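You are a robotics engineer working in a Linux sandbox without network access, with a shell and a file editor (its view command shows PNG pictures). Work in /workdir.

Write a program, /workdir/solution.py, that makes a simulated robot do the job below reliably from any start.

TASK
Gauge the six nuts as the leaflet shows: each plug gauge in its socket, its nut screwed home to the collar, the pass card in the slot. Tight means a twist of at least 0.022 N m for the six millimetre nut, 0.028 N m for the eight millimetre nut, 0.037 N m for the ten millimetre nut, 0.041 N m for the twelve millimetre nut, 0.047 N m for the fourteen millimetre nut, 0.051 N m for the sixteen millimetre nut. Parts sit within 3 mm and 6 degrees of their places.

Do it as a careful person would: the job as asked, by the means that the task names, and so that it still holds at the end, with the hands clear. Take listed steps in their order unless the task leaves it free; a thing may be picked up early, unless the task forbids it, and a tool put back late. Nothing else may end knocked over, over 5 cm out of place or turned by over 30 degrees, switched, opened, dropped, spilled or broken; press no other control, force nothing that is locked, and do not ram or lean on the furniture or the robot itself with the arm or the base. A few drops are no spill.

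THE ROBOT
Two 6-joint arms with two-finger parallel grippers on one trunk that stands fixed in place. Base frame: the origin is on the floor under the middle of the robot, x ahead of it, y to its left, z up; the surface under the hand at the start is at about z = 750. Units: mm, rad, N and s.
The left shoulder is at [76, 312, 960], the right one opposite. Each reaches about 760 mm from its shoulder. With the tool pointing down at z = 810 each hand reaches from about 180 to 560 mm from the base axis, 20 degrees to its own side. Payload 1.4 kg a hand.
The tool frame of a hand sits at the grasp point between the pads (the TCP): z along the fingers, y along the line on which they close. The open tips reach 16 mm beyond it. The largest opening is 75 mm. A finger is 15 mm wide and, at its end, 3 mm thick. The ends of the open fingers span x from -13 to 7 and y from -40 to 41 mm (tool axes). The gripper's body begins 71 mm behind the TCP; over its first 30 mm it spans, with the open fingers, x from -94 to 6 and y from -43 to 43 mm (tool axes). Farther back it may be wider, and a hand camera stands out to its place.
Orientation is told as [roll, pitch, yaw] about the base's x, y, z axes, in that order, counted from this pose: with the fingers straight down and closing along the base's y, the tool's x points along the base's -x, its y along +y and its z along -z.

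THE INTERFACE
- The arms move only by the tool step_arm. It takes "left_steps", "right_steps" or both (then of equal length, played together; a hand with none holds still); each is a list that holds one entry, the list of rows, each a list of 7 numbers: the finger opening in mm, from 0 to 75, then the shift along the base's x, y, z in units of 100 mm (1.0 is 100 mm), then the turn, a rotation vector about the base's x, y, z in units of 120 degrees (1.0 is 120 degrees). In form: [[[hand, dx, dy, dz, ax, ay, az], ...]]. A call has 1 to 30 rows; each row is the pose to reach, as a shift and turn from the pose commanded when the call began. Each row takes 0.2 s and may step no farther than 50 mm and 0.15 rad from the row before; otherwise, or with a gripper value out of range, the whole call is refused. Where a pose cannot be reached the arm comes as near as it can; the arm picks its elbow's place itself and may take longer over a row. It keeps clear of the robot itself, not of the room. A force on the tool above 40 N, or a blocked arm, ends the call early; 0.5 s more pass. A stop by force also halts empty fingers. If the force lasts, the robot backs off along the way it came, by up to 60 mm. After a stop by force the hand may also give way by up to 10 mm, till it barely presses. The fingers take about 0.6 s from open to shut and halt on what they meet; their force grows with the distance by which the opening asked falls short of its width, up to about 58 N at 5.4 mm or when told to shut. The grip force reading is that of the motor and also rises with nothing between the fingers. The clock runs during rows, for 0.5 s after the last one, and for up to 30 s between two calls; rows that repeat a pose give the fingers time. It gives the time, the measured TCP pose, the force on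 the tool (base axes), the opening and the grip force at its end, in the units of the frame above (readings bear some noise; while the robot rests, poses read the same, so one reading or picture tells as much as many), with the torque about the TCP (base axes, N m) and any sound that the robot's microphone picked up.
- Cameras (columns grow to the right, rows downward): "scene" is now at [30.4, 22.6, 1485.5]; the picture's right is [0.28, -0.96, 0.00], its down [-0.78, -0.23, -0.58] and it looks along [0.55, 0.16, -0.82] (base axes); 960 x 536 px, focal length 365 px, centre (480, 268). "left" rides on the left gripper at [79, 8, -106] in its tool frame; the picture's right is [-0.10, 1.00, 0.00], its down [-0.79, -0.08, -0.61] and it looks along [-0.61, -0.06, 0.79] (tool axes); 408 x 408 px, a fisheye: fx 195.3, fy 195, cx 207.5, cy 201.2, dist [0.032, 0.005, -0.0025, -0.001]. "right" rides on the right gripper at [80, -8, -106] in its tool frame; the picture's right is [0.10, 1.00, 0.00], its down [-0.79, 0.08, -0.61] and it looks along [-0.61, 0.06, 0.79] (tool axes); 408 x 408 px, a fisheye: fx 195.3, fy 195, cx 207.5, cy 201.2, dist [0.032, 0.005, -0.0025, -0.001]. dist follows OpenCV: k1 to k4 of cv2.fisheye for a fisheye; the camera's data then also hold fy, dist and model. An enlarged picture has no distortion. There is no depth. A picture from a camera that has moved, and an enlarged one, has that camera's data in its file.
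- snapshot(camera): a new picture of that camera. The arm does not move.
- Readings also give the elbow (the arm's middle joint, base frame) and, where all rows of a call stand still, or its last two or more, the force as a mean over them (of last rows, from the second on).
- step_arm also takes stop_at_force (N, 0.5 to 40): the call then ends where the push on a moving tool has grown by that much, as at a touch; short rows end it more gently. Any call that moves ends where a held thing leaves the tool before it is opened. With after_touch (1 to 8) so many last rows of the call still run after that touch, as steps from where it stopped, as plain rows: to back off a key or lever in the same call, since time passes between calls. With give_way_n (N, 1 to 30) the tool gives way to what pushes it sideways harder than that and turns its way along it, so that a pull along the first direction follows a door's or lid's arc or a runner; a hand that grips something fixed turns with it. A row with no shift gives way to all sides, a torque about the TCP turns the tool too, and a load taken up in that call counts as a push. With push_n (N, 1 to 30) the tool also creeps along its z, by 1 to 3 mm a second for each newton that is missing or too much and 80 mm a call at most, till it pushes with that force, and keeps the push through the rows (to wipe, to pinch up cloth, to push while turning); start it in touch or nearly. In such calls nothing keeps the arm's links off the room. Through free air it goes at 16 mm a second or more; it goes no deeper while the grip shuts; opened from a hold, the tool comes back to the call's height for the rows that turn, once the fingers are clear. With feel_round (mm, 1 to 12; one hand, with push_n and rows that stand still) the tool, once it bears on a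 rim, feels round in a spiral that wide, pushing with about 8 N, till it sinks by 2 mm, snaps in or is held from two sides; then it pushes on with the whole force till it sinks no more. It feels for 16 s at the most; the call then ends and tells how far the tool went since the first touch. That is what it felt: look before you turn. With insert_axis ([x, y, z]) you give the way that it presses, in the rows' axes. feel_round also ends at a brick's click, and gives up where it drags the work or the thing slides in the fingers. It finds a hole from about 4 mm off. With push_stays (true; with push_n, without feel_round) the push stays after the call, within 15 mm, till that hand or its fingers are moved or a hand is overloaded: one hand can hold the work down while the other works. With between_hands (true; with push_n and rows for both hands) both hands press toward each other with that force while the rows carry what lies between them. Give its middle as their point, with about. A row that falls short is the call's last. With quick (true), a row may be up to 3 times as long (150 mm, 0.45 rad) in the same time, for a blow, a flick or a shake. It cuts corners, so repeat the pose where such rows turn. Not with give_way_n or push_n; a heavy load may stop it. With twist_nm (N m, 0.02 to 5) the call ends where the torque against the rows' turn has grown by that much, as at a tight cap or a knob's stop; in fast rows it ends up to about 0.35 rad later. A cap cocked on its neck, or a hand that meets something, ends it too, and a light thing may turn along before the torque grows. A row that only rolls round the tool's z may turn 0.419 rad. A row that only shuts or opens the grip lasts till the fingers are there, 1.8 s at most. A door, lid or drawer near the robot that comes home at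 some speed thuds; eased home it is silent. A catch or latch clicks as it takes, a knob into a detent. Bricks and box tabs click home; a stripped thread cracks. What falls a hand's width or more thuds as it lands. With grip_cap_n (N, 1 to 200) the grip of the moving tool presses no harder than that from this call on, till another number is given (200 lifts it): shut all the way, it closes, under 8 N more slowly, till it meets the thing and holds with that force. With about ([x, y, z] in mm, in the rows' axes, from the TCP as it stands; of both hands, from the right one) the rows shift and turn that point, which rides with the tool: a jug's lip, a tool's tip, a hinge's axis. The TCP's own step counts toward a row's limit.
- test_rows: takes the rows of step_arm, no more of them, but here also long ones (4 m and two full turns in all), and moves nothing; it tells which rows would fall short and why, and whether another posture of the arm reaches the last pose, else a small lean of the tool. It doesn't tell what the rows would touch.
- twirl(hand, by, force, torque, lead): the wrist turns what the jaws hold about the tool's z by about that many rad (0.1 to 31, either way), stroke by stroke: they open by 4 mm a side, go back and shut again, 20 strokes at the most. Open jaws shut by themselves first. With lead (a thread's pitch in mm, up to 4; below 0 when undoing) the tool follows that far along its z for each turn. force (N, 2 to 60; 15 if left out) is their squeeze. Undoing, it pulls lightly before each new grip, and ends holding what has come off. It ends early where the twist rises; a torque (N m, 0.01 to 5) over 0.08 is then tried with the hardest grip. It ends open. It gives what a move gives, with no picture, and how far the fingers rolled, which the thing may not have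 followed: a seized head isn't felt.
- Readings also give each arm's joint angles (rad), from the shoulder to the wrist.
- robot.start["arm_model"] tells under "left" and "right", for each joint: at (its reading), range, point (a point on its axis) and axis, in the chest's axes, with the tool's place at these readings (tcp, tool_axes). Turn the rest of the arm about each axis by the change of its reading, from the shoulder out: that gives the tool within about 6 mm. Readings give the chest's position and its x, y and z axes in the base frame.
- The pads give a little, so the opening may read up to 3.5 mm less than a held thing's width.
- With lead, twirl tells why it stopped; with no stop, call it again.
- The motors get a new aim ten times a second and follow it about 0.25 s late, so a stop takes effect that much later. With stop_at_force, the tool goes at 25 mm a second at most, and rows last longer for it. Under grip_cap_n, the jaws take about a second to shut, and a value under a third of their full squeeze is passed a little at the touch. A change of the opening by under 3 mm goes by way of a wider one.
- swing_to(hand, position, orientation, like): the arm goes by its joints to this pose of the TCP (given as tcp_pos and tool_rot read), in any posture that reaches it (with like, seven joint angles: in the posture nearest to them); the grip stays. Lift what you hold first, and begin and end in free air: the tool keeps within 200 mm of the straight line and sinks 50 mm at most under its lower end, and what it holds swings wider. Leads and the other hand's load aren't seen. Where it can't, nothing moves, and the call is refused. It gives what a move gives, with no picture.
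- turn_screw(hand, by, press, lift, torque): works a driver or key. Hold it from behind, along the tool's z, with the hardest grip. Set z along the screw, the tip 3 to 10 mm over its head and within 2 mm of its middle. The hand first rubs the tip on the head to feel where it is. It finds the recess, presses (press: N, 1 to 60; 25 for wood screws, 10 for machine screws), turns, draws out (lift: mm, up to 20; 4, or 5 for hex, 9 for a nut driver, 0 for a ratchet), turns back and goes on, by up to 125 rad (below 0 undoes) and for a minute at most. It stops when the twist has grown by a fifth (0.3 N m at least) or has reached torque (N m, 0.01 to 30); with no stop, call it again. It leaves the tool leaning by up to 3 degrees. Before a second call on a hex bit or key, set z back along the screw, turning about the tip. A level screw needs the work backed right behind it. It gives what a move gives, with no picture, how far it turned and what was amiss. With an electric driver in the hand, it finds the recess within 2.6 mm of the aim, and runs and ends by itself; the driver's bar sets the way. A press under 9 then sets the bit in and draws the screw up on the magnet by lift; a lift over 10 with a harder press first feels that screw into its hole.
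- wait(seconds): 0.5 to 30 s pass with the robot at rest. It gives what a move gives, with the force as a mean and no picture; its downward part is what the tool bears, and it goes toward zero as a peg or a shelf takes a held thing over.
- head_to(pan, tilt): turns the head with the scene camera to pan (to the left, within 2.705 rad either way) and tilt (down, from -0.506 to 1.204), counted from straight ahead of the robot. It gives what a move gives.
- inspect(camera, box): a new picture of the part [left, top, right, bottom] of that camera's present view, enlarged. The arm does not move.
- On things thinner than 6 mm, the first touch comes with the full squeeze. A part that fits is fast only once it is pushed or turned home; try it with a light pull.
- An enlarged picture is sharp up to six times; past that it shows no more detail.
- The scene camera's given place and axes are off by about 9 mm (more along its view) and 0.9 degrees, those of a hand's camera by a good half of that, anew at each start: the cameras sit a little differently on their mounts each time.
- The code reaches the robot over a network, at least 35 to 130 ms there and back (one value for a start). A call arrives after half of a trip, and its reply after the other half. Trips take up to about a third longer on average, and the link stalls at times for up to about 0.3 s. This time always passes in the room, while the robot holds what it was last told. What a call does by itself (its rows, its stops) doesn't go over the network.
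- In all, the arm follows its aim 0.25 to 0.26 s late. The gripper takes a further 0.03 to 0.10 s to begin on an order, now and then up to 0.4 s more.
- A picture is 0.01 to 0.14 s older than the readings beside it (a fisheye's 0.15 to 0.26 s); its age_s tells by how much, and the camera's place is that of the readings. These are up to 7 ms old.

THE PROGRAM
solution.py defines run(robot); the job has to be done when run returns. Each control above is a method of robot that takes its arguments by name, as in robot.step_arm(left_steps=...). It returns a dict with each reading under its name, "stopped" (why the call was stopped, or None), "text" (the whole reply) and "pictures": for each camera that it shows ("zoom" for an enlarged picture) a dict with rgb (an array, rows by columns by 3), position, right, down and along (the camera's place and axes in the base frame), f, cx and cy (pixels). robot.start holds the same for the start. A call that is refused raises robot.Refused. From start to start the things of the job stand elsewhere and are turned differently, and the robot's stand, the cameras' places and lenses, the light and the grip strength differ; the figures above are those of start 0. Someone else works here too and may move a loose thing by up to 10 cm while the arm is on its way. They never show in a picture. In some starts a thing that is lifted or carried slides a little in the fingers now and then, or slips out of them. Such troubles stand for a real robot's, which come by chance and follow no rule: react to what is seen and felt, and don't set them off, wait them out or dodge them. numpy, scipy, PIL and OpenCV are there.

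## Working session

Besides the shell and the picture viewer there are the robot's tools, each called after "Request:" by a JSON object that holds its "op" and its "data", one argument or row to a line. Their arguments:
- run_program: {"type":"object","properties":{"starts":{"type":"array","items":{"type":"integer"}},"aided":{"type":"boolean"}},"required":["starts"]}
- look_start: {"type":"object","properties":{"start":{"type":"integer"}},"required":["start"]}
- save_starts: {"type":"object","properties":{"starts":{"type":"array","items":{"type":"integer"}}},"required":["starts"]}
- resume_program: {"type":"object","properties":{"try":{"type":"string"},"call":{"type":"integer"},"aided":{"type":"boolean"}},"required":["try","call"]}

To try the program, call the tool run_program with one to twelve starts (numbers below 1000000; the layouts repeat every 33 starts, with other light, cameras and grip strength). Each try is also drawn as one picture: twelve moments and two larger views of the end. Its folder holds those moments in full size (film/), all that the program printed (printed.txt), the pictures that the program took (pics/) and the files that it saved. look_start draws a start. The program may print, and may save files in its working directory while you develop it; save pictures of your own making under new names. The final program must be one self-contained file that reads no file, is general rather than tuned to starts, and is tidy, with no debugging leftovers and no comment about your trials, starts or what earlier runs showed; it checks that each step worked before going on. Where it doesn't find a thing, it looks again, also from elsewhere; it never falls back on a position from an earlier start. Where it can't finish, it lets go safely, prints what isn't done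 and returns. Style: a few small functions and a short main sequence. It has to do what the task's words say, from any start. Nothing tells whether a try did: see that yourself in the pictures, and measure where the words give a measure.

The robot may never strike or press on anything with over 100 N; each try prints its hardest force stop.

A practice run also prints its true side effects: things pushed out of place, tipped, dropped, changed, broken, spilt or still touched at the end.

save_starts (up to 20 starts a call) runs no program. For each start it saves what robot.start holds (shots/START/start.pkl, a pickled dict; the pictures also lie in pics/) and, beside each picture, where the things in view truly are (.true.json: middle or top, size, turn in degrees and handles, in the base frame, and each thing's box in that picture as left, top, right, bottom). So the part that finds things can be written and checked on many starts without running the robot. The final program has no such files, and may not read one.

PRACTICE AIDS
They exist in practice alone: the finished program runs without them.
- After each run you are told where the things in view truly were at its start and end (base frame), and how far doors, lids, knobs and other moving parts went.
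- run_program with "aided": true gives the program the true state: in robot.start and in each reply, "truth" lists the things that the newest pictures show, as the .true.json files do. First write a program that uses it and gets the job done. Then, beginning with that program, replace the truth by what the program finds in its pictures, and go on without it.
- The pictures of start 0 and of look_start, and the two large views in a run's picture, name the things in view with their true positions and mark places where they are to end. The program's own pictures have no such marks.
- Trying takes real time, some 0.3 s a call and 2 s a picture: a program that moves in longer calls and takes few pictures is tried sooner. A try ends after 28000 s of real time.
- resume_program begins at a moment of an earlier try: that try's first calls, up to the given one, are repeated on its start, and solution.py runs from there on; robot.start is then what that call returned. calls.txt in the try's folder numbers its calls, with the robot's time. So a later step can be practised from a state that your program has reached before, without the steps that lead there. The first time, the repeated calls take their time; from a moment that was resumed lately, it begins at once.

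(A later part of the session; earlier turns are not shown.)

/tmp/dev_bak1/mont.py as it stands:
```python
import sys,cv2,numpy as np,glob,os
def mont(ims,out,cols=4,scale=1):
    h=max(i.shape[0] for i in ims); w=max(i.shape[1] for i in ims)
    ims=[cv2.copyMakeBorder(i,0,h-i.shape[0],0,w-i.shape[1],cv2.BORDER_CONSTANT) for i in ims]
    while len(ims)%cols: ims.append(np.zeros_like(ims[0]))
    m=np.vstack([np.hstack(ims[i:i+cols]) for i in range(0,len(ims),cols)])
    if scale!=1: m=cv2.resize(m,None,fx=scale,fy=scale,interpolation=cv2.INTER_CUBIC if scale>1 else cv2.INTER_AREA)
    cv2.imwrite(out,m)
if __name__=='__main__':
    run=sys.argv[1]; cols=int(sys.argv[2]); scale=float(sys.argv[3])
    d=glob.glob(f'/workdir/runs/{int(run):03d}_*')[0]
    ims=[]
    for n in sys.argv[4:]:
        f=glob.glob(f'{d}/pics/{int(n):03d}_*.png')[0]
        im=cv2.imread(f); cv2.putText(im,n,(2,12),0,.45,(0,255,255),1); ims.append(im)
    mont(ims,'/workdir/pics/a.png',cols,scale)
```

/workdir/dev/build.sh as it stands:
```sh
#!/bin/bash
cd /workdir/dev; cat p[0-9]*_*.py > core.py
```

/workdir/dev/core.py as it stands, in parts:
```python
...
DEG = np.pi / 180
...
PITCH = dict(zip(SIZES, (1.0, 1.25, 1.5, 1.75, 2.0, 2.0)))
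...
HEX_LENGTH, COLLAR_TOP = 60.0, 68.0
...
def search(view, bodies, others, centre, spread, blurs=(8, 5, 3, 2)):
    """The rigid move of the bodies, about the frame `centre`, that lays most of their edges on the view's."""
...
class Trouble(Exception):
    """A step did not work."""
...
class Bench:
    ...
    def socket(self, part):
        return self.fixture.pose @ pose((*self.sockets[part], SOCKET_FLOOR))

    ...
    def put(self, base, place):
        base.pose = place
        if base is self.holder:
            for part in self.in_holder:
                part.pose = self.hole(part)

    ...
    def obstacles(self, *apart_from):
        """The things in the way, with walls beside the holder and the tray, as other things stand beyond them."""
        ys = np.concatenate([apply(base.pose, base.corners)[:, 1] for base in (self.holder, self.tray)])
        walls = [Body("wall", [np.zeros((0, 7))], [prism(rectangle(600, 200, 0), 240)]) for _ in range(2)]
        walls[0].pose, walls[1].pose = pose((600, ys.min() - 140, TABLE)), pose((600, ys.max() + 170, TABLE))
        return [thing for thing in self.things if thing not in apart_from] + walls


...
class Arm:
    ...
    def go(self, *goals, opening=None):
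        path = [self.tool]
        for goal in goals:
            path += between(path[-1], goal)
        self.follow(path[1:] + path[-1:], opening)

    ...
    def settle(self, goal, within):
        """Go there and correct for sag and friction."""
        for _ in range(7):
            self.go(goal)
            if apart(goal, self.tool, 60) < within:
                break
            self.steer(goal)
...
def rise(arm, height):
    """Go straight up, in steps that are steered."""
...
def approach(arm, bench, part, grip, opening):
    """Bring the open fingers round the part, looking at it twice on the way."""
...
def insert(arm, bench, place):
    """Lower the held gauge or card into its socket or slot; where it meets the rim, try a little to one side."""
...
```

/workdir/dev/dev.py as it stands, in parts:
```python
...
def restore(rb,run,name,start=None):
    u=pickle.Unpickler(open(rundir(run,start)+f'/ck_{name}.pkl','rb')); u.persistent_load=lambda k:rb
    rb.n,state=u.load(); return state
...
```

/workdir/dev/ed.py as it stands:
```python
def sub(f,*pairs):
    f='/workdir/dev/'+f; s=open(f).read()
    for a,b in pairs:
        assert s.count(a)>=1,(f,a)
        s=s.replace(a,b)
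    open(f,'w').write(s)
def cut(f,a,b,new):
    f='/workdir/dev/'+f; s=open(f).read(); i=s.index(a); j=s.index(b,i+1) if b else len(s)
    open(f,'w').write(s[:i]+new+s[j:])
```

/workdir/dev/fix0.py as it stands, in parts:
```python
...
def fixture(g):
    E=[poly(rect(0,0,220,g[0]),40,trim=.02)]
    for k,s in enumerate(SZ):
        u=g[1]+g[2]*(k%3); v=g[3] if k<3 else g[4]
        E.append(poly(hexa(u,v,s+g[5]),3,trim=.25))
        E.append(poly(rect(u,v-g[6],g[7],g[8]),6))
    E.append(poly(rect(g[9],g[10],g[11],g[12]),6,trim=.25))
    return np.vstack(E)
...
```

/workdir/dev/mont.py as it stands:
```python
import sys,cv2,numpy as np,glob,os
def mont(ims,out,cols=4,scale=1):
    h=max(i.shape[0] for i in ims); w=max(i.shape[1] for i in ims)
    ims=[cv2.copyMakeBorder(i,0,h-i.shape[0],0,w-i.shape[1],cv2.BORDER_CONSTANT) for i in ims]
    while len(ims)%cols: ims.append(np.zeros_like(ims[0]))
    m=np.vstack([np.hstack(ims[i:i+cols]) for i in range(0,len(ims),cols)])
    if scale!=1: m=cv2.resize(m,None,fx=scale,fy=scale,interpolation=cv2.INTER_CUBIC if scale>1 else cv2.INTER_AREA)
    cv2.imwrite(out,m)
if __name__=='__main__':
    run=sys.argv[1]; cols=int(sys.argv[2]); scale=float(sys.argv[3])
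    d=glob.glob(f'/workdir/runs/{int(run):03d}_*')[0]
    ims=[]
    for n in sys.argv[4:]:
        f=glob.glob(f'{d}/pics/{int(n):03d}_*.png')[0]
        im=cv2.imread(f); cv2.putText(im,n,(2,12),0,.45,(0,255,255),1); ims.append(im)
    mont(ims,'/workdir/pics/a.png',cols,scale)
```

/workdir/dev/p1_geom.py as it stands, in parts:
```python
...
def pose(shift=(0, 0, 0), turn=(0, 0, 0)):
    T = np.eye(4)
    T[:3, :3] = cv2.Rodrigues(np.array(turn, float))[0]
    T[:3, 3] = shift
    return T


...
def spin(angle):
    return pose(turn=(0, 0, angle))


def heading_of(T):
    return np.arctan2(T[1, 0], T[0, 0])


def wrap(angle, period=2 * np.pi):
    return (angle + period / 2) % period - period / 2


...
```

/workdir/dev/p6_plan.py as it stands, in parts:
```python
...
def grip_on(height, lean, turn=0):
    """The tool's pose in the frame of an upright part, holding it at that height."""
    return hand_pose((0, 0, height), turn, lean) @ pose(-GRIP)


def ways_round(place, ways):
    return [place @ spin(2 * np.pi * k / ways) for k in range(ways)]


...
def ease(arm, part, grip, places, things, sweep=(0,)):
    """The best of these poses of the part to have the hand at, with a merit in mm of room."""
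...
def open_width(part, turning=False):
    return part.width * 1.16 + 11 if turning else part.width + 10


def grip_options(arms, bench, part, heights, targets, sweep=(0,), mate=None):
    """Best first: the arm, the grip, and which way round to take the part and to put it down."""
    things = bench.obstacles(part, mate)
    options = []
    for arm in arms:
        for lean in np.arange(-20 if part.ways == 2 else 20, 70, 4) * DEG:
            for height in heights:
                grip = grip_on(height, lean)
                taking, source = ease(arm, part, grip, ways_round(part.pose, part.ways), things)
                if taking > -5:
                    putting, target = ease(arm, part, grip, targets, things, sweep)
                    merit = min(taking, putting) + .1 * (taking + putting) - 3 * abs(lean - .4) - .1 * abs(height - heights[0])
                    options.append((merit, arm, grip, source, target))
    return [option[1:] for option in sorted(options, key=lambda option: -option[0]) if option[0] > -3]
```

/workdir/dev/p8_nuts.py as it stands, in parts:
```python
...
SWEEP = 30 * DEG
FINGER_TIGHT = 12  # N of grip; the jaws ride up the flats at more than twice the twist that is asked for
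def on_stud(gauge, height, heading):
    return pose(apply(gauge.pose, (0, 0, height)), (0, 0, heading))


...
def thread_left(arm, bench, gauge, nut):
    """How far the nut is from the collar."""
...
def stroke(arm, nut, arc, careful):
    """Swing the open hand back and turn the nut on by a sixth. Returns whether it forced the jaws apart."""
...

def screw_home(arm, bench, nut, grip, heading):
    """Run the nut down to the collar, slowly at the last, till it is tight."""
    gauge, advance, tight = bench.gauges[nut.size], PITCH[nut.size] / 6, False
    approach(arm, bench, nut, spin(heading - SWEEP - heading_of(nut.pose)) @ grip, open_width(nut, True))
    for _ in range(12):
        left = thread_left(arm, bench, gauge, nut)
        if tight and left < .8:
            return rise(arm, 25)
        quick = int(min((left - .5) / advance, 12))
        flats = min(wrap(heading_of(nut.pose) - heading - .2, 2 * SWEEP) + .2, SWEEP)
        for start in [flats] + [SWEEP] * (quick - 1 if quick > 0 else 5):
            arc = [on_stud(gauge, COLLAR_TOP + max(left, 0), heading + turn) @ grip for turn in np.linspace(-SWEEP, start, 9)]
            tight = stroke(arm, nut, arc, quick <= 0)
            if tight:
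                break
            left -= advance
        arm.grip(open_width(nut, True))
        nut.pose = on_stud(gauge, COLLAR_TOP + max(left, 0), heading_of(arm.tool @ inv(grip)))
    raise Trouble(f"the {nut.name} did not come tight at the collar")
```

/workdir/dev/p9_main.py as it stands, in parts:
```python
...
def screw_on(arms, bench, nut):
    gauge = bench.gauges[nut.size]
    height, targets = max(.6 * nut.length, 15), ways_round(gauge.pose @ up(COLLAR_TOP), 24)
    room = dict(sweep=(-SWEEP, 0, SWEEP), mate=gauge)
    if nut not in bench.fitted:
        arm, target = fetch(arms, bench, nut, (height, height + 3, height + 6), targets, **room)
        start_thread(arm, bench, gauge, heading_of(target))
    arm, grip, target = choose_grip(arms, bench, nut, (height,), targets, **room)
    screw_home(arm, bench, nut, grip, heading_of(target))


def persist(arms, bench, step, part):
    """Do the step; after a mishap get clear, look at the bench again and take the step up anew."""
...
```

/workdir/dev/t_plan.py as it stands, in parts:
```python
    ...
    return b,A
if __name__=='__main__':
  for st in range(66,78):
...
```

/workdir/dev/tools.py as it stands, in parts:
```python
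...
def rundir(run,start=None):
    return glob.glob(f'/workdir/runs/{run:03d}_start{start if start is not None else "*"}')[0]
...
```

```bash
cd /workdir/runs; awk '/PLAN M6 nut/{c++} c>=2' 020_start168/dbg.txt | awk '/PLAN M8 nut/{exit} {print}' | cut -c1-220; cat 020_start168/ck.txt
```

```text
931 PLAN M6 nut left lean 24 h 15 calls 3 t 766.3
937   sight l fixture [1.4 -0.0 0.6 -0.2 0.1 -0.0] q0.91
937     refit M6 nut q0.81 [-0.1 -0.3 -0.3 0.0 0.0 1.6] at [404.0 -49.0 839.5] true [416.0, -60.0, 840.0] yaw -58.0 tilt 0
939   settle 2 [0.3 0.6 -1.8 0.2 0.3 0.1] trim [-0.5 2.7 -1.5 4.5 5.4 0.6]
942   sight l fixture [0.1 0.2 0.1 0.0 0.0 -0.0] q0.85
942     refit M6 nut q0.81 [-0.0 -0.0 -0.0 -0.0 0.0 -1.5] at [404.0 -49.0 839.5] true [416.0, -60.0, 840.0] yaw -58.0 tilt 0
948   settle 5 [0.4 -0.6 -0.6 -0.1 -0.0 -0.1] trim [-0.4 -1.6 1.5 -2.6 0.4 -3.2]
951   sight l fixture [0.5 0.1 -0.4 0.1 0.0 -0.0] q0.89
951     refit M6 gauge q0.83 [0.1 0.1 0.0 0.0 -0.4 0.4] at [404.2 -48.8 794.1] true [416.0, -60.0, 795.0] yaw -90.0 tilt 0
951     refit M6 nut q0.89 [0.0 0.0 0.4 0.0 -0.0 0.2] at [404.0 -48.5 839.9] true [416.0, -60.0, 840.0] yaw -58.0 tilt 0
951   THREAD_LEFT 6.34
953   stroke 0 start [0.8 2.4 -2.1 0.1 0.3 -0.0] end [-0.9 0.2 0.9 0.3 -0.3 0.1] [9.6] [0.03] False
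955   stroke 0 start [0.6 -0.9 3.1 -0.5 -0.6 -0.4] end [0.4 -1.2 2.0 -0.2 -0.4 0.2] [9.2] [0.09] False
957   stroke 0 start [0.1 0.4 0.9 -0.1 -0.1 0.1] end [0.8 -0.6 -0.3 0.2 -0.4 0.1] [9.4] [0.06] False
959   stroke 0 start [1.4 0.4 1.7 -0.2 -0.4 -0.0] end [0.9 -1.0 0.2 0.2 -0.2 0.2] [9.4] [0.1] False
961   stroke 0 start [0.3 1.0 0.9 0.1 0.1 0.4] end [1.3 0.0 -0.8 -0.1 -0.0 0.3] [9.4] [0.08] False
963   stroke 0 start [1.7 1.5 0.4 -0.0 -0.1 0.2] end [0.1 -0.0 -0.6 0.3 -0.5 0.6] [9.4] [0.1] False
965   stroke 0 start [1.7 0.5 -0.3 -0.2 0.2 0.1] end [0.6 0.3 -2.4 0.4 -0.2 0.3] [9.4] [0.07] False
967   stroke 0 start [0.6 0.5 -0.0 0.0 0.0 -0.1] end [0.5 0.1 -1.3 0.4 -0.2 0.2] [9.4] [0.07] False
969   stroke 0 start [-0.3 -0.2 -0.6 0.1 -0.1 -0.0] end [0.4 0.4 -1.3 0.2 -0.1 0.4] [9.4] [0.07] False
971   stroke 0 start [0.8 0.0 0.1 -0.1 -0.3 0.0] end [0.0 1.8 -2.7 0.7 0.3 0.6] [10.4] [0.09] False
973   stroke 0 start [0.4 0.3 -0.0 0.1 0.1 0.2] end [0.4 0.6 -1.9 0.8 -0.0 0.5] [10.4] [0.03] False
975   stroke 0 start [1.0 1.2 0.5 0.0 -0.1 0.1] end [0.2 0.1 -0.2 0.1 -0.1 0.4] [10.5] [0.04] False
976   grip (22.6,) gap 22.5 [0.1 0.7 -0.5 0.1 0.2 0.2]
979   sight l fixture [-0.6 -0.2 -0.3 -0.0 0.0 0.0] q0.88
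979     refit M6 gauge q0.85 [0.2 0.2 0.0 -0.0 -0.1 -4.8] at [404.4 -48.8 794.1] true [416.0, -60.0, 795.0] yaw -97.0 tilt 0
979     refit M6 nut q0.87 [0.2 0.0 0.2 0.0 0.0 25.1] at [404.3 -48.6 838.2] true [416.0, -60.0, 838.0] yaw 11.0 tilt 0
979   THREAD_LEFT 4.53
981   stroke 0 start [-0.3 2.3 -3.4 0.5 0.6 -0.0] end [0.0 0.2 -0.4 0.3 0.0 0.6] [9.4] [0.07] False
983   stroke 0 start [1.0 0.2 1.2 -0.2 -0.0 0.3] end [1.5 -1.0 -1.1 -0.1 -0.1 0.3] [9.4] [0.08] False
985   stroke 0 start [1.5 -0.0 0.9 -0.4 -0.1 0.2] end [0.7 -0.7 -2.0 0.1 -0.4 0.5] [9.4] [0.08] False
987   stroke 0 start [1.0 0.1 0.1 -0.1 -0.2 0.0] end [0.6 -0.6 -0.8 0.2 -0.1 0.1] [9.4] [-0.04] False
989   stroke 0 start [-0.1 1.9 0.2 0.2 0.2 0.2] end [1.0 -0.6 0.8 -0.0 -0.3 0.3] [9.4] [0.11] False
991   stroke 0 start [0.8 0.4 0.4 -0.0 -0.3 0.2] end [0.4 -0.2 -1.2 0.3 -0.2 0.6] [9.4] [0.11] False
993   stroke 0 start [1.4 1.9 0.3 0.0 0.1 0.2] end [1.1 -1.6 -0.5 0.1 -0.3 0.2] [9.8] [0.05] False
995   stroke 0 start [0.4 -0.6 0.3 0.1 0.1 -0.0] end [0.1 -0.8 -2.1 0.1 -0.2 0.3] [9.4] [0.07] False
997   stroke 0 start [0.4 -0.1 -0.1 -0.1 -0.1 0.2] end [0.9 -0.4 -1.5 -0.1 -0.1 0.2] [9.4] [0.1] False
999   stroke 0 start [0.7 1.0 -0.3 0.0 -0.2 -0.1] end [1.2 -1.2 -1.1 0.0 0.1 0.3] [9.2] [0.06] False
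1001   stroke 0 start [0.9 0.1 -0.4 -0.2 -0.2 0.3] end [-0.4 -1.7 -1.6 0.2 -0.1 0.2] [9.4] [0.07] False
1003   stroke 0 start [1.9 1.1 -0.2 -0.1 0.4 0.2] end [1.0 -0.6 -1.4 0.1 -0.1 0.2] [9.4] [0.04] False
1004   grip (22.6,) gap 22.4 [-0.2 -0.3 0.1 -0.1 0.1 -0.0]
1007   sight l fixture [0.2 -0.0 0.1 0.0 -0.0 0.0] q0.89
1007     refit M6 gauge q0.77 [0.0 -0.0 0.1 0.1 -0.0 -0.1] at [404.4 -48.8 794.3] true [416.0, -60.0, 795.0] yaw -96.0 tilt 0
1007     refit M6 nut q0.85 [0.0 0.0 0.1 0.0 0.0 4.9] at [404.2 -48.6 836.3] true [416.0, -60.0, 836.0] yaw 51.0 tilt 0
1007   THREAD_LEFT 2.58
1009   stroke 0 start [-0.6 0.7 0.2 0.2 -0.3 0.1] end [0.9 -1.0 -0.4 -0.0 0.1 0.1] [9.4] [0.07] False
1011   stroke 0 start [2.3 0.0 0.4 -0.1 -0.1 0.2] end [0.8 0.2 -2.1 0.1 -0.0 0.2] [9.6] [0.06] False
1013   stroke 0 start [1.0 1.4 0.2 -0.1 0.2 -0.0] end [0.3 -1.2 -0.3 -0.1 -0.1 0.3] [9.2] [0.06] False
1015   stroke 0 start [0.0 1.2 -0.6 -0.1 -0.2 -0.1] end [1.3 -0.9 -1.3 0.0 -0.0 0.3] [9.2] [0.09] False
1017   stroke 0 start [0.8 -0.3 0.1 0.1 0.2 0.4] end [-0.3 -2.4 -0.6 -0.3 -0.0 0.0] [9.4] [-0.01] False
1019   stroke 0 start [1.4 0.9 -0.6 -0.2 -0.2 0.2] end [0.4 -0.8 -1.2 0.3 -0.3 0.2] [9.4] [0.07] False
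1021   stroke 0 start [-0.1 0.7 0.3 0.1 0.2 -0.2] end [0.8 -0.4 0.0 0.1 -0.2 0.4] [9.2] [0.03] False
1023   stroke 0 start [1.3 0.9 0.1 0.2 -0.3 0.2] end [0.9 0.1 -2.6 0.1 0.1 0.3] [9.4] [0.08] False
1025   stroke 0 start [0.3 -0.4 0.3 -0.3 -0.0 0.3] end [0.9 0.2 -2.7 0.2 0.1 0.2] [9.2] [0.08] False
1027   stroke 0 start [0.5 1.4 -0.2 0.2 0.3 0.1] end [1.2 0.1 -0.7 -0.1 -0.2 0.5] [9.2] [0.09] False
1029   stroke 0 start [0.9 1.3 0.4 0.0 0.1 0.0] end [1.4 -1.7 -0.1 -0.0 -0.3 0.4] [9.8] [0.08] False
1031   stroke 0 start [0.1 2.0 -1.6 -0.1 0.2 0.1] end [0.7 -0.8 -1.3 0.3 -0.1 0.5] [9.4] [0.07] False
1032   grip (22.6,) gap 22.4 [0.0 -0.1 0.3 -0.0 0.0 -0.0]
1035   sight l fixture [0.1 -0.3 0.2 0.1 0.0 0.0] q0.88
1035     refit M6 gauge q0.84 [-0.0 -0.0 0.1 0.0 0.1 -0.8] at [404.5 -48.9 794.4] true [416.0, -60.0, 795.0] yaw -97.0 tilt 0
1035     refit M6 nut q0.87 [0.0 0.0 -0.2 0.0 -0.0 4.7] at [404.3 -48.7 834.3] true [416.0, -60.0, 834.0] yaw 50.0 tilt 0
1035   THREAD_LEFT 0.37
1037   grip (0, 12) gap 9.2 [0.6 -0.0 -1.3 0.2 0.1 0.2]
1041   stroke 1 start [0.7 -0.5 2.0 -0.1 -0.4 0.2] end [0.4 -2.6 0.1 0.1 -0.1 0.7] [9.2, 9.2, 9.2, 9.2] [0.08, 0.06, 0.09, 0.12] False
1043   grip (0, 12) gap 10.5 [0.4 -0.5 -1.6 0.1 -0.1 0.0]
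1047   stroke 1 start [0.5 1.1 -0.6 0.0 0.2 0.3] end [0.7 -1.2 -2.4 0.1 0.1 0.5] [10.5, 10.8, 10.3, 9.8] [0.11, 0.13, 0.09, 0.11] False
1049   grip (0, 12) gap 9.5 [0.1 0.9 -0.2 0.3 -0.1 0.1]
1051   stroke 1 start [1.9 -0.8 0.3 -0.1 -0.0 0.2] end [1.3 -1.3 0.1 0.1 -0.3 1.0] [10.0, 10.5] [0.21, 0.13] True
1052   grip (22.6,) gap 22.5 [-0.1 0.6 0.1 0.3 -0.0 -0.6]
1055   sight l fixture [-0.8 -0.3 1.5 -0.1 -0.2 -0.1] q0.87
1055     refit M6 gauge q0.88 [-0.1 -0.2 -0.2 0.5 -0.2 -0.6] at [404.0 -49.2 794.2] true [416.0, -60.0, 795.0] yaw -98.0 tilt 0
1055     refit M6 nut q0.88 [0.4 0.1 -0.3 0.0 -0.0 37.2] at [403.8 -49.3 833.4] true [416.0, -60.0, 834.0] yaw -7.0 tilt 0
1055   THREAD_LEFT -0.28
1058   rise 25 [-0.1 0.5 0.5 0.0 -0.3 -0.1] gap 22.5
M16ga 26; M14ga 82; M12ga 131; M10ga 185; M8gau 243; M6gau 298; M12nu 349; M14nu 538; M16nu 709; M6nut 877; M8nut 1058; M10nu 1241; passc 1411; 
```

View /workdir/runs/020_start168/film.png

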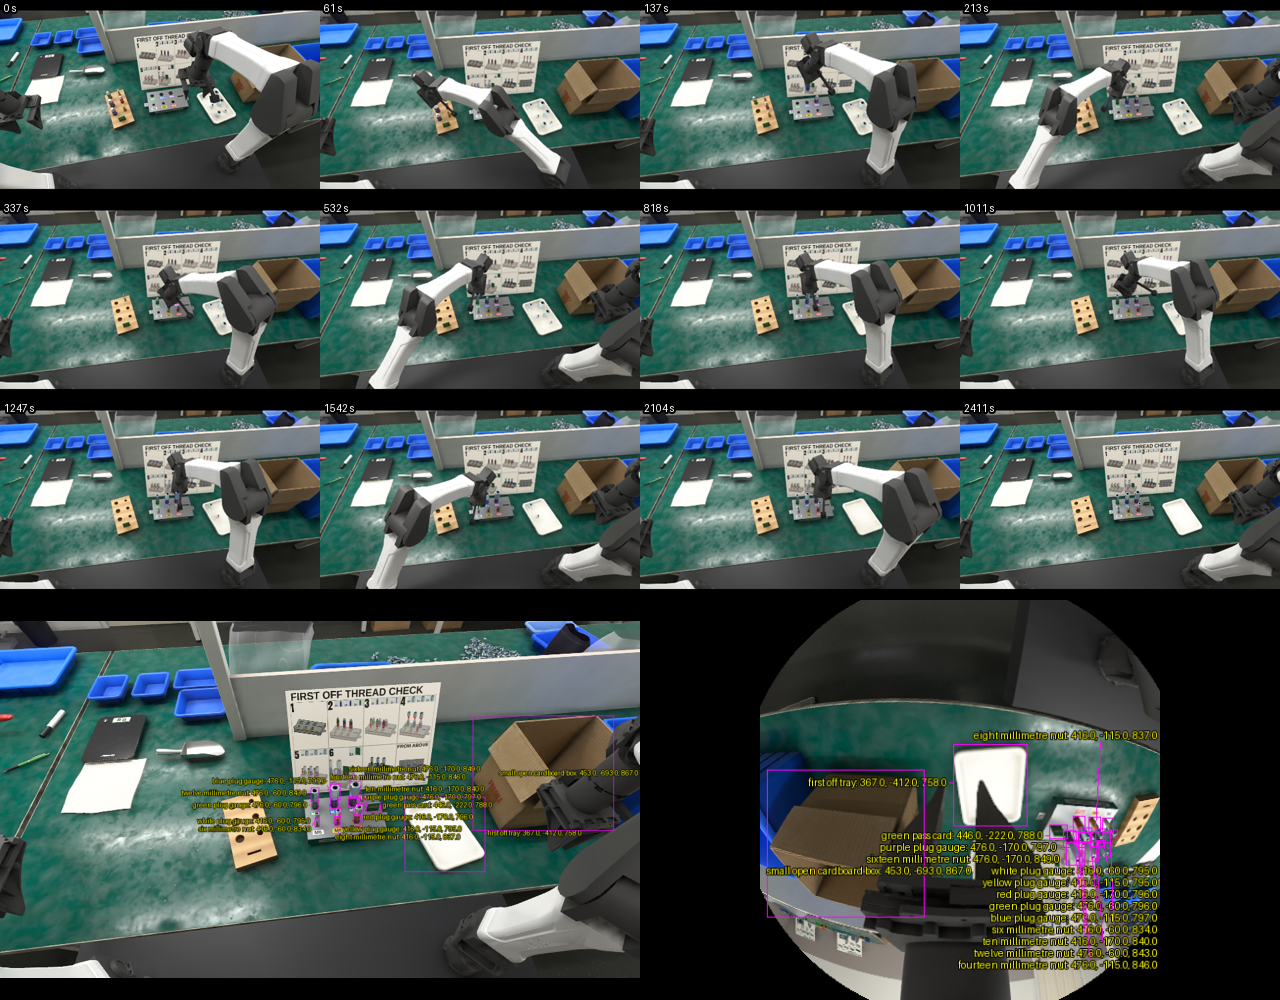

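```bash
cd /tmp/w; cat > yaw.py <<'E'
import sys,re; sys.path.insert(0,'/workdir/dev')
from hooks import *
class X: pass
E={s:[] for s in SIZES}
for st in (136,138,139,141,165,166,167,168,170,173,175,176):
    bench,arms=restore(X(),20,'passc',st); L=open(rundir(20,st)+'/dbg.txt').read().split('\n')
    off=heading_of(bench.fixture.pose)/DEG; off=wrap(off+90,180)
    for s in SIZES:
        row=[]
        for p in (bench.gauges[s],bench.nuts[s]):
            l=[x for x in L if 'refit '+p.name in x][-1]; y=float(re.search(r'yaw (\S+)',l)[1])
            row.append(wrap(heading_of(p.pose)/DEG-off-y,60))
        E[s].append(row)
for s in SIZES: print(s,'gauge',np.array(E[s])[:,0].round(1),'\n   nut',np.array(E[s])[:,1].round(1))
E
python3 yaw.py; cd /workdir/runs; for s in 020_*; do grep -A7 "True$" $s/dbg.txt | grep "True$\|THREAD_LEFT" | sed 's/.*end \[[^]]*\]//' | tr '\n' ' ' | sed 's/[0-9]* *THREAD_LEFT/L/g; s/True//g'; echo; done
```

```text
6 gauge [ 0.5  0.2  0.8  1.8  1.9  2.5  0.9  1.8  0.7  0.6  1.1 -0.1] 
   nut [ 0.3 -0.2  0.2  1.2 -0.9  0.4  3.   0.7  1.   0.5 -0.2 -0.2]
8 gauge [ 0.8  0.   0.7  0.   0.7  0.8  1.4  1.1  0.2  1.1 -0.9  0.8] 
   nut [-0.5  0.4  0.3  0.2  0.1  0.3 -0.2 -0.7  0.5  0.7 -0.4 -0.2]
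10 gauge [ 0.4 -0.8  0.8  0.8  0.  -0.3 -1.6 -0.6  0.7 -1.5 -0.7  1.5] 
   nut [-0.3  0.1 -1.3 -0.1 -0.1 -0.3 -0.5  0.  -0.4 -0.5 -0.2  0.2]
12 gauge [ 0.9  0.4  1.   0.7 -0.1  0.4  1.5  1.   0.8  0.6  1.4  0.4] 
   nut [-0.4 -0.4 -0.6 -0.1 -0.2 -0.2 -0.  -0.8 -0.3 -0.5  0.2 -0.3]
14 gauge [ 0.6  0.7  0.9  0.7 -0.2  0.5 -2.  -0.2 -0.6 -0.4  0.5 -0.3] 
   nut [-0.8 -1.2 -0.9 -0.4  0.2  0.4 -0.8  0.1 -0.4 -0.4 -0.5 -0.1]
16 gauge [-0.3  0.   0.3 -0.3 -0.2 -0.1  0.2  0.1  0.   0.1  0.1 -0. ] 
   nut [-0.8 -0.2 -0.2  0.1 -0.3 -0.5 -0.5 -0.1 -0.4 -0.  -0.3 -0.1]
 [18.8, 20.4] [0.11, 0.22]  L 0.13  [21.9, 23.1] [0.12, 0.29]  L 0.28  [23.8, 23.8, 25.3] [0.09, 0.1, 0.36]  L 0.17  [9.6, 9.6, 9.6, 10.5] [0.03, 0.03, 0.18, 0.15]  L 0.25  [14.2] [0.11]  L 0.14  [18.9] [0.22]  L 0.15 
 [18.8, 20.3] [0.12, 0.24]  L 0.14  [21.8, 21.8, 23.2] [0.09, 0.15, 0.27]  L 0.37  [23.8, 23.8, 25.5] [0.11, 0.11, 0.29]  L 0.3  [9.3, 9.9] [0.11, 0.23]  L 0.17  [13.6, 14.2, 14.5] [0.12, 0.15, 0.13]  L 0.29  [17.7, 18.8] [0.2, 0.16]  L 0.09 
 [18.9, 20.6] [0.13, 0.24]  L 0.02  [21.9, 21.9, 23.1] [0.1, 0.21, 0.32]  L 0.21  [24.0, 24.0, 25.3] [0.1, 0.17, 0.36]  L 0.18  [10.0, 10.5] [0.24, 0.18]  L -0.08  [14.3, 14.5] [0.21, 0.11]  L 0.04  [16.7, 16.7, 16.7, 17.7] [0.1, 0.11, 0.16, 0.26]  L 0.19 
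 [18.8, 20.5] [0.11, 0.26]  L -0.13  [21.9, 21.9, 23.3] [0.09, 0.16, 0.26]  L -0.17  [23.9, 23.9, 25.4] [0.14, 0.17, 0.35]  L 0.11  [9.8, 10.4] [0.17, 0.19]  L -0.03  [13.2, 14.3] [0.19, 0.11]  L 0.18  [17.4, 18.8] [0.17, 0.12]  L -0.07 
 [20.3] [0.25]  L 0.14  [21.8, 21.8, 23.2] [0.07, 0.2, 0.31]  L 0.07  [23.9, 23.9, 25.6] [0.11, 0.12, 0.36]  L 0.16  [9.9, 10.4] [0.17, 0.18]  L -0.23  [14.2] [0.17]  L 0.25  [18.7] [0.14]  L 0.31 
 [18.7, 20.5] [0.08, 0.29]  L 0.41  [22.0, 22.0, 23.0, 24.8] [0.14, 0.14, 0.34, 0.25]  L 0.33  [23.8, 23.8, 25.2] [0.07, 0.08, 0.39]  L 0.41  [10.1] [0.28]  L -0.22  [13.0, 14.0] [0.16, 0.19]  L 0.11  [17.6, 18.7] [0.25, 0.14]  L 0.01 
 [19.0, 20.7] [0.17, 0.29]  L 0.28  [21.8, 21.8, 23.1] [0.12, 0.12, 0.34]  L 0.37  [23.8, 23.8, 25.5] [0.07, 0.11, 0.31]  L 0.42  [10.2, 10.5] [0.13, 0.22]  L -0.21  [14.3] [0.15]  L -0.06  [17.7, 19.0] [0.22, 0.2]  L 0.01 
 [20.5] [0.23]  L 0.27  [21.8, 21.8, 23.3] [0.12, 0.17, 0.28]  L 0.31  [23.9, 23.9, 25.6] [0.1, 0.15, 0.34]  L 0.28  [10.0, 10.5] [0.21, 0.13]  L -0.28  [14.2] [0.14]  L 0.11  [17.4, 18.7] [0.21, 0.24]  L 0.07 
 [18.9, 20.4] [0.16, 0.28]  L -0.15  [21.8, 21.8, 23.4] [0.15, 0.13, 0.26]  L 0.16  [23.9, 23.9, 25.4] [0.04, 0.14, 0.3]  L 0.21  [9.5, 9.9, 10.5] [0.07, 0.2, 0.23]  L -0.07  [13.1, 14.2] [0.14, 0.15]  L 0.08  [17.4, 18.9] [0.19, 0.19]  L 0.0 
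 [18.7, 20.4] [0.08, 0.24]  L -0.07  [21.9, 21.9, 23.5] [0.1, 0.15, 0.25]  L 0.27  [24.0, 24.0, 25.3] [0.15, 0.08, 0.29]  L 0.27  [9.9, 10.0, 10.9] [0.12, 0.15, 0.14]  L 0.06  [13.1, 14.3] [0.18, 0.11]  L 0.24  [17.9, 19.0] [0.26, 0.18]  L -0.01 
 [18.7, 20.3] [0.15, 0.24]  L 0.04  [21.8, 21.8, 23.4] [0.07, 0.16, 0.2]  L 0.18  [23.9, 23.9, 25.5] [0.07, 0.12, 0.23]  L 0.22  [9.6, 10.4] [0.1, 0.08]  L 0.28  [13.0, 14.0] [0.15, 0.14]  L 0.12  [17.2, 18.7] [0.22, 0.2]  L 0.11 
 [18.9, 20.6] [0.11, 0.28]  L 0.14  [21.8, 21.8, 23.3] [0.05, 0.18, 0.31]  L 0.2  [24.0, 24.0, 25.2, 27.2] [0.1, 0.13, 0.31, 0.26]  L 0.15  [9.9, 10.5] [0.13, 0.17]  L 0.33  [13.6, 14.3] [0.1, 0.15]  L 0.35  [17.3, 18.9] [0.26, 0.17]  L 0.12 
```

```bash
cd /workdir/dev; cat > /tmp/w/e2.py <<'E'
import sys; sys.path.insert(0,'/workdir/dev')
from ed import *
cut('p8_nuts.py','def screw_home(',None,'''def flats_from(heading, nut, lowest):
    """The turn from that heading, not below the lowest, at which the jaws are square to the nut's flats."""
    return (heading_of(nut.pose) - heading - lowest) % (2 * SWEEP) + lowest


def screw_home(arm, bench, nut, grip, heading):
    """Run the nut down to the collar, slowly at the last, till it has twice refused to turn there."""
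    gauge, advance, refusals = bench.gauges[nut.size], PITCH[nut.size] / 6, 0
    approach(arm, bench, nut, spin(heading - SWEEP - heading_of(nut.pose)) @ grip, open_width(nut, True))
    left = thread_left(arm, bench, gauge, nut)
    for _ in range(14):
        quick = 0 if refusals else int(np.clip((left - .5) / advance, 0, 12))
        for start in [min(flats_from(heading, nut, -.3), SWEEP)] + [SWEEP] * ((quick or 6) - 1):
            arc = [on_stud(gauge, COLLAR_TOP + max(left, 0), heading + turn) @ grip for turn in np.linspace(-SWEEP, start, 9)]
            tight = stroke(arm, nut, arc, not quick)
            if tight:
                break
            left -= advance
        arm.grip(open_width(nut, True))
        nut.pose = on_stud(gauge, COLLAR_TOP + max(left, 0), heading_of(arm.tool @ inv(grip)))
        left = thread_left(arm, bench, gauge, nut)
        refusals = refusals + 1 if tight and left < .8 else 0
        if refusals == 2:
            return
    raise Trouble(f"the {nut.name} did not come tight at the collar")


def centre_gauge(arm, bench, nut, grip, heading):
    """Tightening has turned the gauge through the play of its socket: ease it back, together with its nut."""
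    gauge = bench.gauges[nut.size]
    for allowed in (2.5, 2.5, 3.5, 5):
        off = wrap(heading_of(bench.fixture.pose) - heading_of(gauge.pose), 2 * SWEEP)
        if abs(off) < allowed * DEG:
            return
        square = heading + flats_from(heading, nut, -SWEEP - off / 2)
        arm.settle(on_stud(gauge, COLLAR_TOP, square) @ grip, 1.2)
        arm.grip(0, FINGER_TIGHT / 2)
        arm.go(on_stud(gauge, COLLAR_TOP, square + off) @ grip)
        arm.grip(open_width(nut, True))
        gauge.pose, nut.pose = gauge.pose @ spin(off / 2), nut.pose @ spin(off / 2)
        thread_left(arm, bench, gauge, nut)
    raise Trouble(f"the {gauge.name} does not stand square in its socket")
''')
sub('p9_main.py',('    screw_home(arm, bench, nut, grip, heading_of(target))\n','    screw_home(arm, bench, nut, grip, heading_of(target))\n    centre_gauge(arm, bench, nut, grip, heading_of(target))\n    rise(arm, 25)\n'))
cut('p6_plan.py','    options = []\n','    return [option[1:]','''    sources, options = ways_round(part.pose, part.ways), []
    # the card keeps its face to the front
    pairings = [([a], [b]) for a, b in zip(sources, targets)] if part is bench.card else [(sources, targets)]
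    leans = np.arange(-20 if part is bench.card else 20, 70, 4) * DEG
    for arm, lean, height, (starts, ends) in product(arms, leans, heights, pairings):
        grip = grip_on(height, lean)
        taking, source = ease(arm, part, grip, starts, things)
        if taking > -5:
            putting, target = ease(arm, part, grip, ends, things, sweep)
            merit = min(taking, putting) + .1 * (taking + putting) - 3 * abs(lean - .4) - .1 * abs(height - heights[0])
            options.append((merit, arm, grip, source, target))
''')
E
python3 /tmp/w/e2.py && ./build.sh; cat > /workdir/dev/t_mc.py <<'E'
from dev import *
class RB: pass
def world(it,R):
    U=R.uniform
    b,arms=restore(RB(),20,'passc',(165,166,167,168,170,173,175,176)[it%8]); F=b.fixture
    c=np.array([R.choice([438,488,538]),R.choice([-140,-90,-40,10]),750.]); new=pose(c,(0,0,-np.pi/2)); mv=new@inv(F.pose); F.pose=new
    for p in b.fitted: p.pose=mv@p.pose
    b.put(b.holder,pose(c+(U(-110,20),U(170,280),0),(0,0,(-90+U(-32,32))*DEG)))
    b.tray.pose=pose(c+(U(-115,5),U(-285,-225),0),(0,0,(90+U(-35,35))*DEG))
    return b,arms,c
if __name__=='__main__':
  R=np.random.default_rng(1)
  for it in range(200):
    b,A,c=world(it,R); card=b.card; T=ways_round(b.socket(card),2)
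    o=grip_options(A,b,card,(50,),T)
    if o: continue
    print(it,'F',c[:2],'card',card.pose[:2,3].round(),round(heading_of(card.pose)/DEG))
    things=b.obstacles(card)
    for arm in A:
        for k in (0,1):
            leans=np.arange(-60,100,8)
            for tag,pl in (('take',ways_round(card.pose,2)[k]),('put ',T[k])):
                m=[ease(arm,card,grip_on(50,l*DEG),[pl],things)[0] for l in leans]
                if max(m)>-3: print('   ',arm.name[0],k,tag,' '.join('%3.0f'%max(x,-9) if x>-9 else '  .' for x in m))
E
cd /tmp/w; time python3 /workdir/dev/t_mc.py
```

```text
0 F [488. -40.] card [430. 106.] -61
    l 0 take   .   .   .   .   .   .   .   9  11  11  11  11  11  11  11  11   0   .   .   .
    r 0 put   -5   9   9   9   9   9   9   9   7   3  -1   .   .   .   .   .   .   .   .   .
    r 1 put    .   .   .   .   .   .   .   .   .  -5   2  10  10  10  10   8  -7   .   .   .
11 F [488.  10.] card [405. 263.] -80
    l 0 take   .  -3   8  10  10  10  10  10  10  10  10   1  -6   .   .   .   .  -6   .   .
    l 1 take   .   .   .   .   .   5   9   9   9   9   6  -1  -8   .   .   .   .   .   .   .
    r 0 put   -5   9   9   9   9   9   9   9   5  -1   .   .   .   .   .   .   .   .   .   .
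    r 1 put    .   .   .   .   .   .   .   .  -4  -5   1  10  10  10  10   8  -7   .   .   .
19 F [538.  10.] card [449. 255.] -84
    l 0 take   .  -7  -1  10  10  10  10  10  10  10  -2   .   .   .   .   .   .  -8   .   .
    l 1 take   .   .   .   .   .  -5   9   9   9   9   9   5  -1  -9   .   .   .   .   .   .
    r 0 put    6   9   9   9   9   9  -4   .   .   .   .   .   .   .   .   .   .   .   .   .
    r 1 put    .   .   .   .   .   .   .   .   .   .   .   .   9  10  10  10  -2   .   .   .
21 F [538.  10.] card [425. 156.] -60
    l 0 take   .   .   .   .  -8   6  11  11  11  11  11  11  11  11  11  11  -0   .   .   .
    r 0 put   -5   9   9   9   8   6  -8   .   .   .   .   .   .   .   .   .   .   .   .   .
    r 1 take   .   .   .   .   .   .   .   .   .   .   .   .   .   .   .   .   .  -3   .   .
    r 1 put    .   .   .   .   .   .   .   .   .   .   .   .   9  10  10   9  -8   .   .   .
42 F [488. -40.] card [422. 145.] -74
    l 0 take   .   .   .   .  -9   3  11  11  11  11  11  11  11  11  10   9  -0   .   .   .
    l 1 take   .   .   .  -4   0  -2  -5  -8   .   .   .   .   .   .   .   .   .   .   .   .
    r 0 put    3   9   9   9   9   9   9   9   7   3  -2   .   .   .   .   .   .   .   .   .
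    r 1 put    .   .   .   .   .   .   .   .   .  -5   1  10  10  10  10   8  -6   .   .   .
104 F [538.  10.] card [443. 171.] -69
    l 0 take   .   .   .   .   .   .   4  11  11  11  11  11  11  11  11  11  -0   .   .   .
    l 1 take  -4  -3   1   1  -1  -2  -5  -8   .   .   .   .   .   .   .   .   .   .   .   .
    r 0 put   -5   9   9   9   9   9   0   .   .   .   .   .   .   .   .   .   .   .   .   .
    r 1 put    .   .   .   .   .   .   .   .   .   .   .   .   9  10  10  10  -3   .   .   .
112 F [538.  10.] card [417. 168.] -60
    l 0 take   .   .   .   .   .  -8   8  11  11  11  11  11  11  11  11  11   0   .   .   .
    r 0 put   -1   9   9   9   9   9   0   .   .   .   .   .   .   .   .   .   .   .   .   .
    r 1 put    .   .   .   .   .   .   .   .   .   .   .   .   9  10  10   9  -8   .   .   .
127 F [538.  10.] card [474. 200.] -74
    l 0 take   .   .   .   .   .   .   2  10  10  10  10  10  10  10  10   9   0   .   .   .
    l 1 take   .   .   .  -4   7   5   2  -1  -5   .   .   .   .   .   .   .   .   .   .   .
    r 0 put   -5   9   9   9   9   9   9   9   4   .   .   .   .   .   .   .   .   .   .   .
    r 1 put    .   .   .   .   .   .   .   .   .   .   1  10  10  10  10  10  -2   .   .  -8
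133 F [538.  10.] card [477. 270.] -79
    l 0 take   .   .   1  10  10  10  10  10  10  10  10   2  -5  -9   .   .   .  -6   .   .
    l 1 take   .   .   .   .  -8   6   9   9   9   9   9   6  -0  -8   .   .   .   .   .   .
    r 0 put   -5   9   9   9   8   6  -8   .   .   .   .   .   .   .   .   .   .   .   .   .
    r 1 put    .   .   .   .   .   .   .   .   .   .   .   .   9  10  10   8  -8   .   .   .
168 F [538.  10.] card [464. 304.] -101
    l 0 take   5   9   9   9   9   9   9   9   9  -5   .   .   .  -5   .   .   .   .   .   .
    l 1 take   .   .   .   .   .   .  -6  10  10  10  10  10  10  10  10  10  -1   .   .   .
    r 0 put   -5   9   9   9   9   9   0   .   .   .   .   .   .   .   .   .   .   .   .   .
    r 1 put    .   .   .   .   .   .   .   .   .   .   .   .   9  10  10  10  -4   .   .   .
175 F [538.  10.] card [429. 242.] -63
    l 0 take   .   .   .   .  -8   4  11  11  11  11  11  11  11  11  11  11   0   .   .   .
    l 1 take   2   4   3   2   0  -2  -5  -9   .   .   .   .   .   .   .   .   .   .   .   .
    r 0 put   -4   9   9   9   9   9   9   9   4   .   .   .   .   .   .   .   .   .   .   .
    r 1 put    .   .   .   .   .   .   .   .   .   .   1  10  10  10  10  10  -2   .   .  -8
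186 F [538.  10.] card [414. 250.] -65
    l 0 take   .   .   .  -3   8  11  11  11  11  11  11  11  11  11  11  11  -0   .   .   .
    l 1 take   4   9   9   9   9   9   5   1  -3  -8   .   .   .   .   .   .   .   .   .   .
    r 0 put   -5   9   9   9   9   9   8  -8   .   .   .   .   .   .   .   .   .   .   .   .
    r 1 put    .   .   .   .   .   .   .   .   .   .   .   4  10  10  10  10  -8   .   .   .
real	0m29.607s
user	0m29.213s
sys	0m0.308s
```

```bash
cd /tmp/w; cat > slides.py <<'E'
import re,glob,numpy as np
lat={'gauge':[],'nut':[],'card':[]}
for f in sorted(glob.glob('/workdir/runs/020_*/dbg.txt')+glob.glob('/workdir/runs/017_*/dbg.txt')):
    L=open(f).read().split('\n'); out=[]
    for i,l in enumerate(L):
        if re.search(r'grip \(0, (60|25)\)',l) and 'rise' in ''.join(L[i+1:i+3]):
            tot=np.zeros(6); name=None; r=[x for x in L[i+1:i+3] if 'rise' in x][0]; rv=np.array(re.search(r'\[(.*?)\]',r)[1].split(),float)
            for m in L[i+2:i+12]:
                if 'lower' in m or 'Mishap' in m or 'Trying' in m: break
                k=re.search(r'refit (M\d+ \w+|pass card) q(\S+) \[(.*?)\]',m)
                if k and name in (None,k[1]): name=k[1]; tot+=np.array(k[3].split(),float)
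            if name: lat[name.split()[1]].append(np.hypot(*rv[:2]))
            if np.abs(tot[:3]).max()>2.5 or np.abs(tot[3:]).max()>4: out.append(f'{name} {tot.round(0)}')
    print(f.split('/')[3],'; '.join(out))
for k,v in lat.items(): print(k,len(v),np.percentile(v,[25,50,75,90,100]))
E
python3 slides.py; cd /workdir/runs; grep -h -B4 -A2 "left the tool\|slipped" 017_*/dbg.txt | grep -v "^[0-9]*        " | cut -c1-200; python3 - <<'E'
import sys,glob,cv2; sys.path.insert(0,'/workdir/dev')
from mont import mont
fs=[sorted(glob.glob(d+'/film/*'))[-3] for d in sorted(glob.glob('/workdir/runs/020_*'))]; print(fs[:2])
mont([cv2.imread(f) for f in fs],'/workdir/pics/a.png',3,.5)
E
```

```text
017_start132 
017_start133 
017_start134 
017_start135 M10 gauge [ 3.  0. -1. -0. -0.  0.]
017_start136 M16 nut [ 1. -1. -4.  0. -2. -0.]
017_start137 pass card [ 3.  1. -6.  0. -0.  0.]
017_start138 M12 nut [ 1.  0. -0.  0.  7.  0.]
017_start139 
017_start140 
017_start141 M14 nut [ 4.  0. -1. -0. -1.  0.]; M6 nut [ 3.  1. -0.  0. -0.  0.]
017_start142 M12 gauge [ 4.  0. -1.  0.  1. -0.]
017_start143 
020_start136 
020_start138 M6 gauge [ 3. -0. -2.  0.  1.  0.]
020_start139 M16 nut [ 3. -0. -0.  0.  1. -0.]; M10 nut [ -0.  -0. -14.  -0.  -3.   0.]
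020_start141 M14 nut [ 3. -0. -0. -0. -1. -0.]; M16 nut [ 3.  0. -2.  0. -2.  0.]
020_start165 M16 gauge [ 1. -0. -4.  0. -1. -0.]; M14 gauge [ 1. -0. -4. -0. -0.  0.]
020_start166 M16 gauge [ 1.  0. -4.  0. -0. -0.]
020_start167 M14 gauge [ 1. -0. -4.  0. -0.  0.]; M14 nut [ 1. -0. -3. -0.  0. -0.]; pass card [ 4. -0. -6.  0.  1.  0.]
020_start168 M10 gauge [ 1.  1. -4. -0. -2. -0.]; pass card [ 3.  1. -0.  0.  1.  0.]
020_start170 M6 gauge [-3.  1.  3. -0. -2. -0.]; pass card [ 4. -1. -4. -0.  1. -0.]
020_start173 M14 gauge [ 4.  1. -9.  0. -2. -0.]; M12 nut [-0.  1. -3. -0.  0. -0.]
020_start175 M12 nut [ 1.  0. -3.  0. -0. -0.]
020_start176 
gauge 143 [0.70710678 1.16619038 1.86535256 2.33619578 3.86393582]
nut 139 [0.50990195 0.80622577 1.20415946 1.4892855  4.20475921]
card 24 [0.40923292 0.73078866 1.01474833 1.19651152 1.91049732]
555     refit M16 nut q0.85 [-0.0 0.2 0.0 0.0 0.0 1.0] at [529.8 -457.8 777.0] true [532.0, -457.0, 777.0] yaw -126.0 tilt 0
557   settle 1 [-0.8 -0.2 -0.7 -0.2 0.1 0.1] trim [1.5 4.1 7.7 -5.7 4.6 5.1]
558   grip (0, 25) gap 23.8 [-1.3 0.8 -1.2 0.2 0.4 0.3]
562   rise 15 [-1.6 0.9 -1.6 0.2 0.4 -0.2] gap 23.8
563   TEXT stopped in row 10 (right hand): the held thing left the tool; the commanded pose is now the measured one ['stopped in row 10 (right hand): the held thing left the tool; the commanded pose i
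563 Trying again: the right arm fell short (stopped in row 10 (right hand): the held thing left the tool; the commanded pose is now the measured one)
563 TROUBLE None
--
332     refit M12 nut q0.88 [-0.2 -0.1 0.0 0.0 0.0 -0.5] at [411.0 -225.1 771.0] true [415.0, -233.0, 771.0] yaw -69.0 tilt 0
339   settle 6 [-0.3 -0.1 -0.9 0.2 0.1 -0.0] trim [0.2 -2.5 -3.7 2.5 -4.8 -1.5]
340   grip (0, 25) gap 18.7 [-0.4 -0.3 1.0 -0.1 0.0 -0.1]
342   rise 15 [-1.2 1.1 -1.5 0.6 0.4 -0.1] gap 18.7
343   TEXT stopped in row 8 (left hand): the held thing left the tool; the commanded pose is now the measured one ['stopped in row 8 (left hand): the held thing left the tool; the commanded pose is no
343 Trying again: the left arm fell short (stopped in row 8 (left hand): the held thing left the tool; the commanded pose is now the measured one)
343 TROUBLE None
--
534     refit M10 nut q0.83 [-0.1 0.1 0.0 0.0 0.0 0.4] at [506.6 -248.0 768.0] true [511.0, -256.0, 768.0] yaw -95.0 tilt 0
536   settle 1 [0.6 0.4 0.6 -0.1 0.0 -0.1] trim [-0.3 10.5 -5.5 5.4 3.2 2.1]
537   grip (0, 25) gap 16.7 [-1.2 -0.1 -2.5 -0.0 0.2 0.2]
540   rise 15 [-1.3 -0.1 -1.6 -0.1 0.3 0.1] gap 16.7
541   TEXT stopped in row 10 (right hand): the held thing left the tool; the commanded pose is now the measured one ['stopped in row 10 (right hand): the held thing left the tool; the commanded pose i
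541 Trying again: the right arm fell short (stopped in row 10 (right hand): the held thing left the tool; the commanded pose is now the measured one)
541 TROUBLE None
['/workdir/runs/020_start136/film/09_1505s.png', '/workdir/runs/020_start138/film/09_1530s.png']
```

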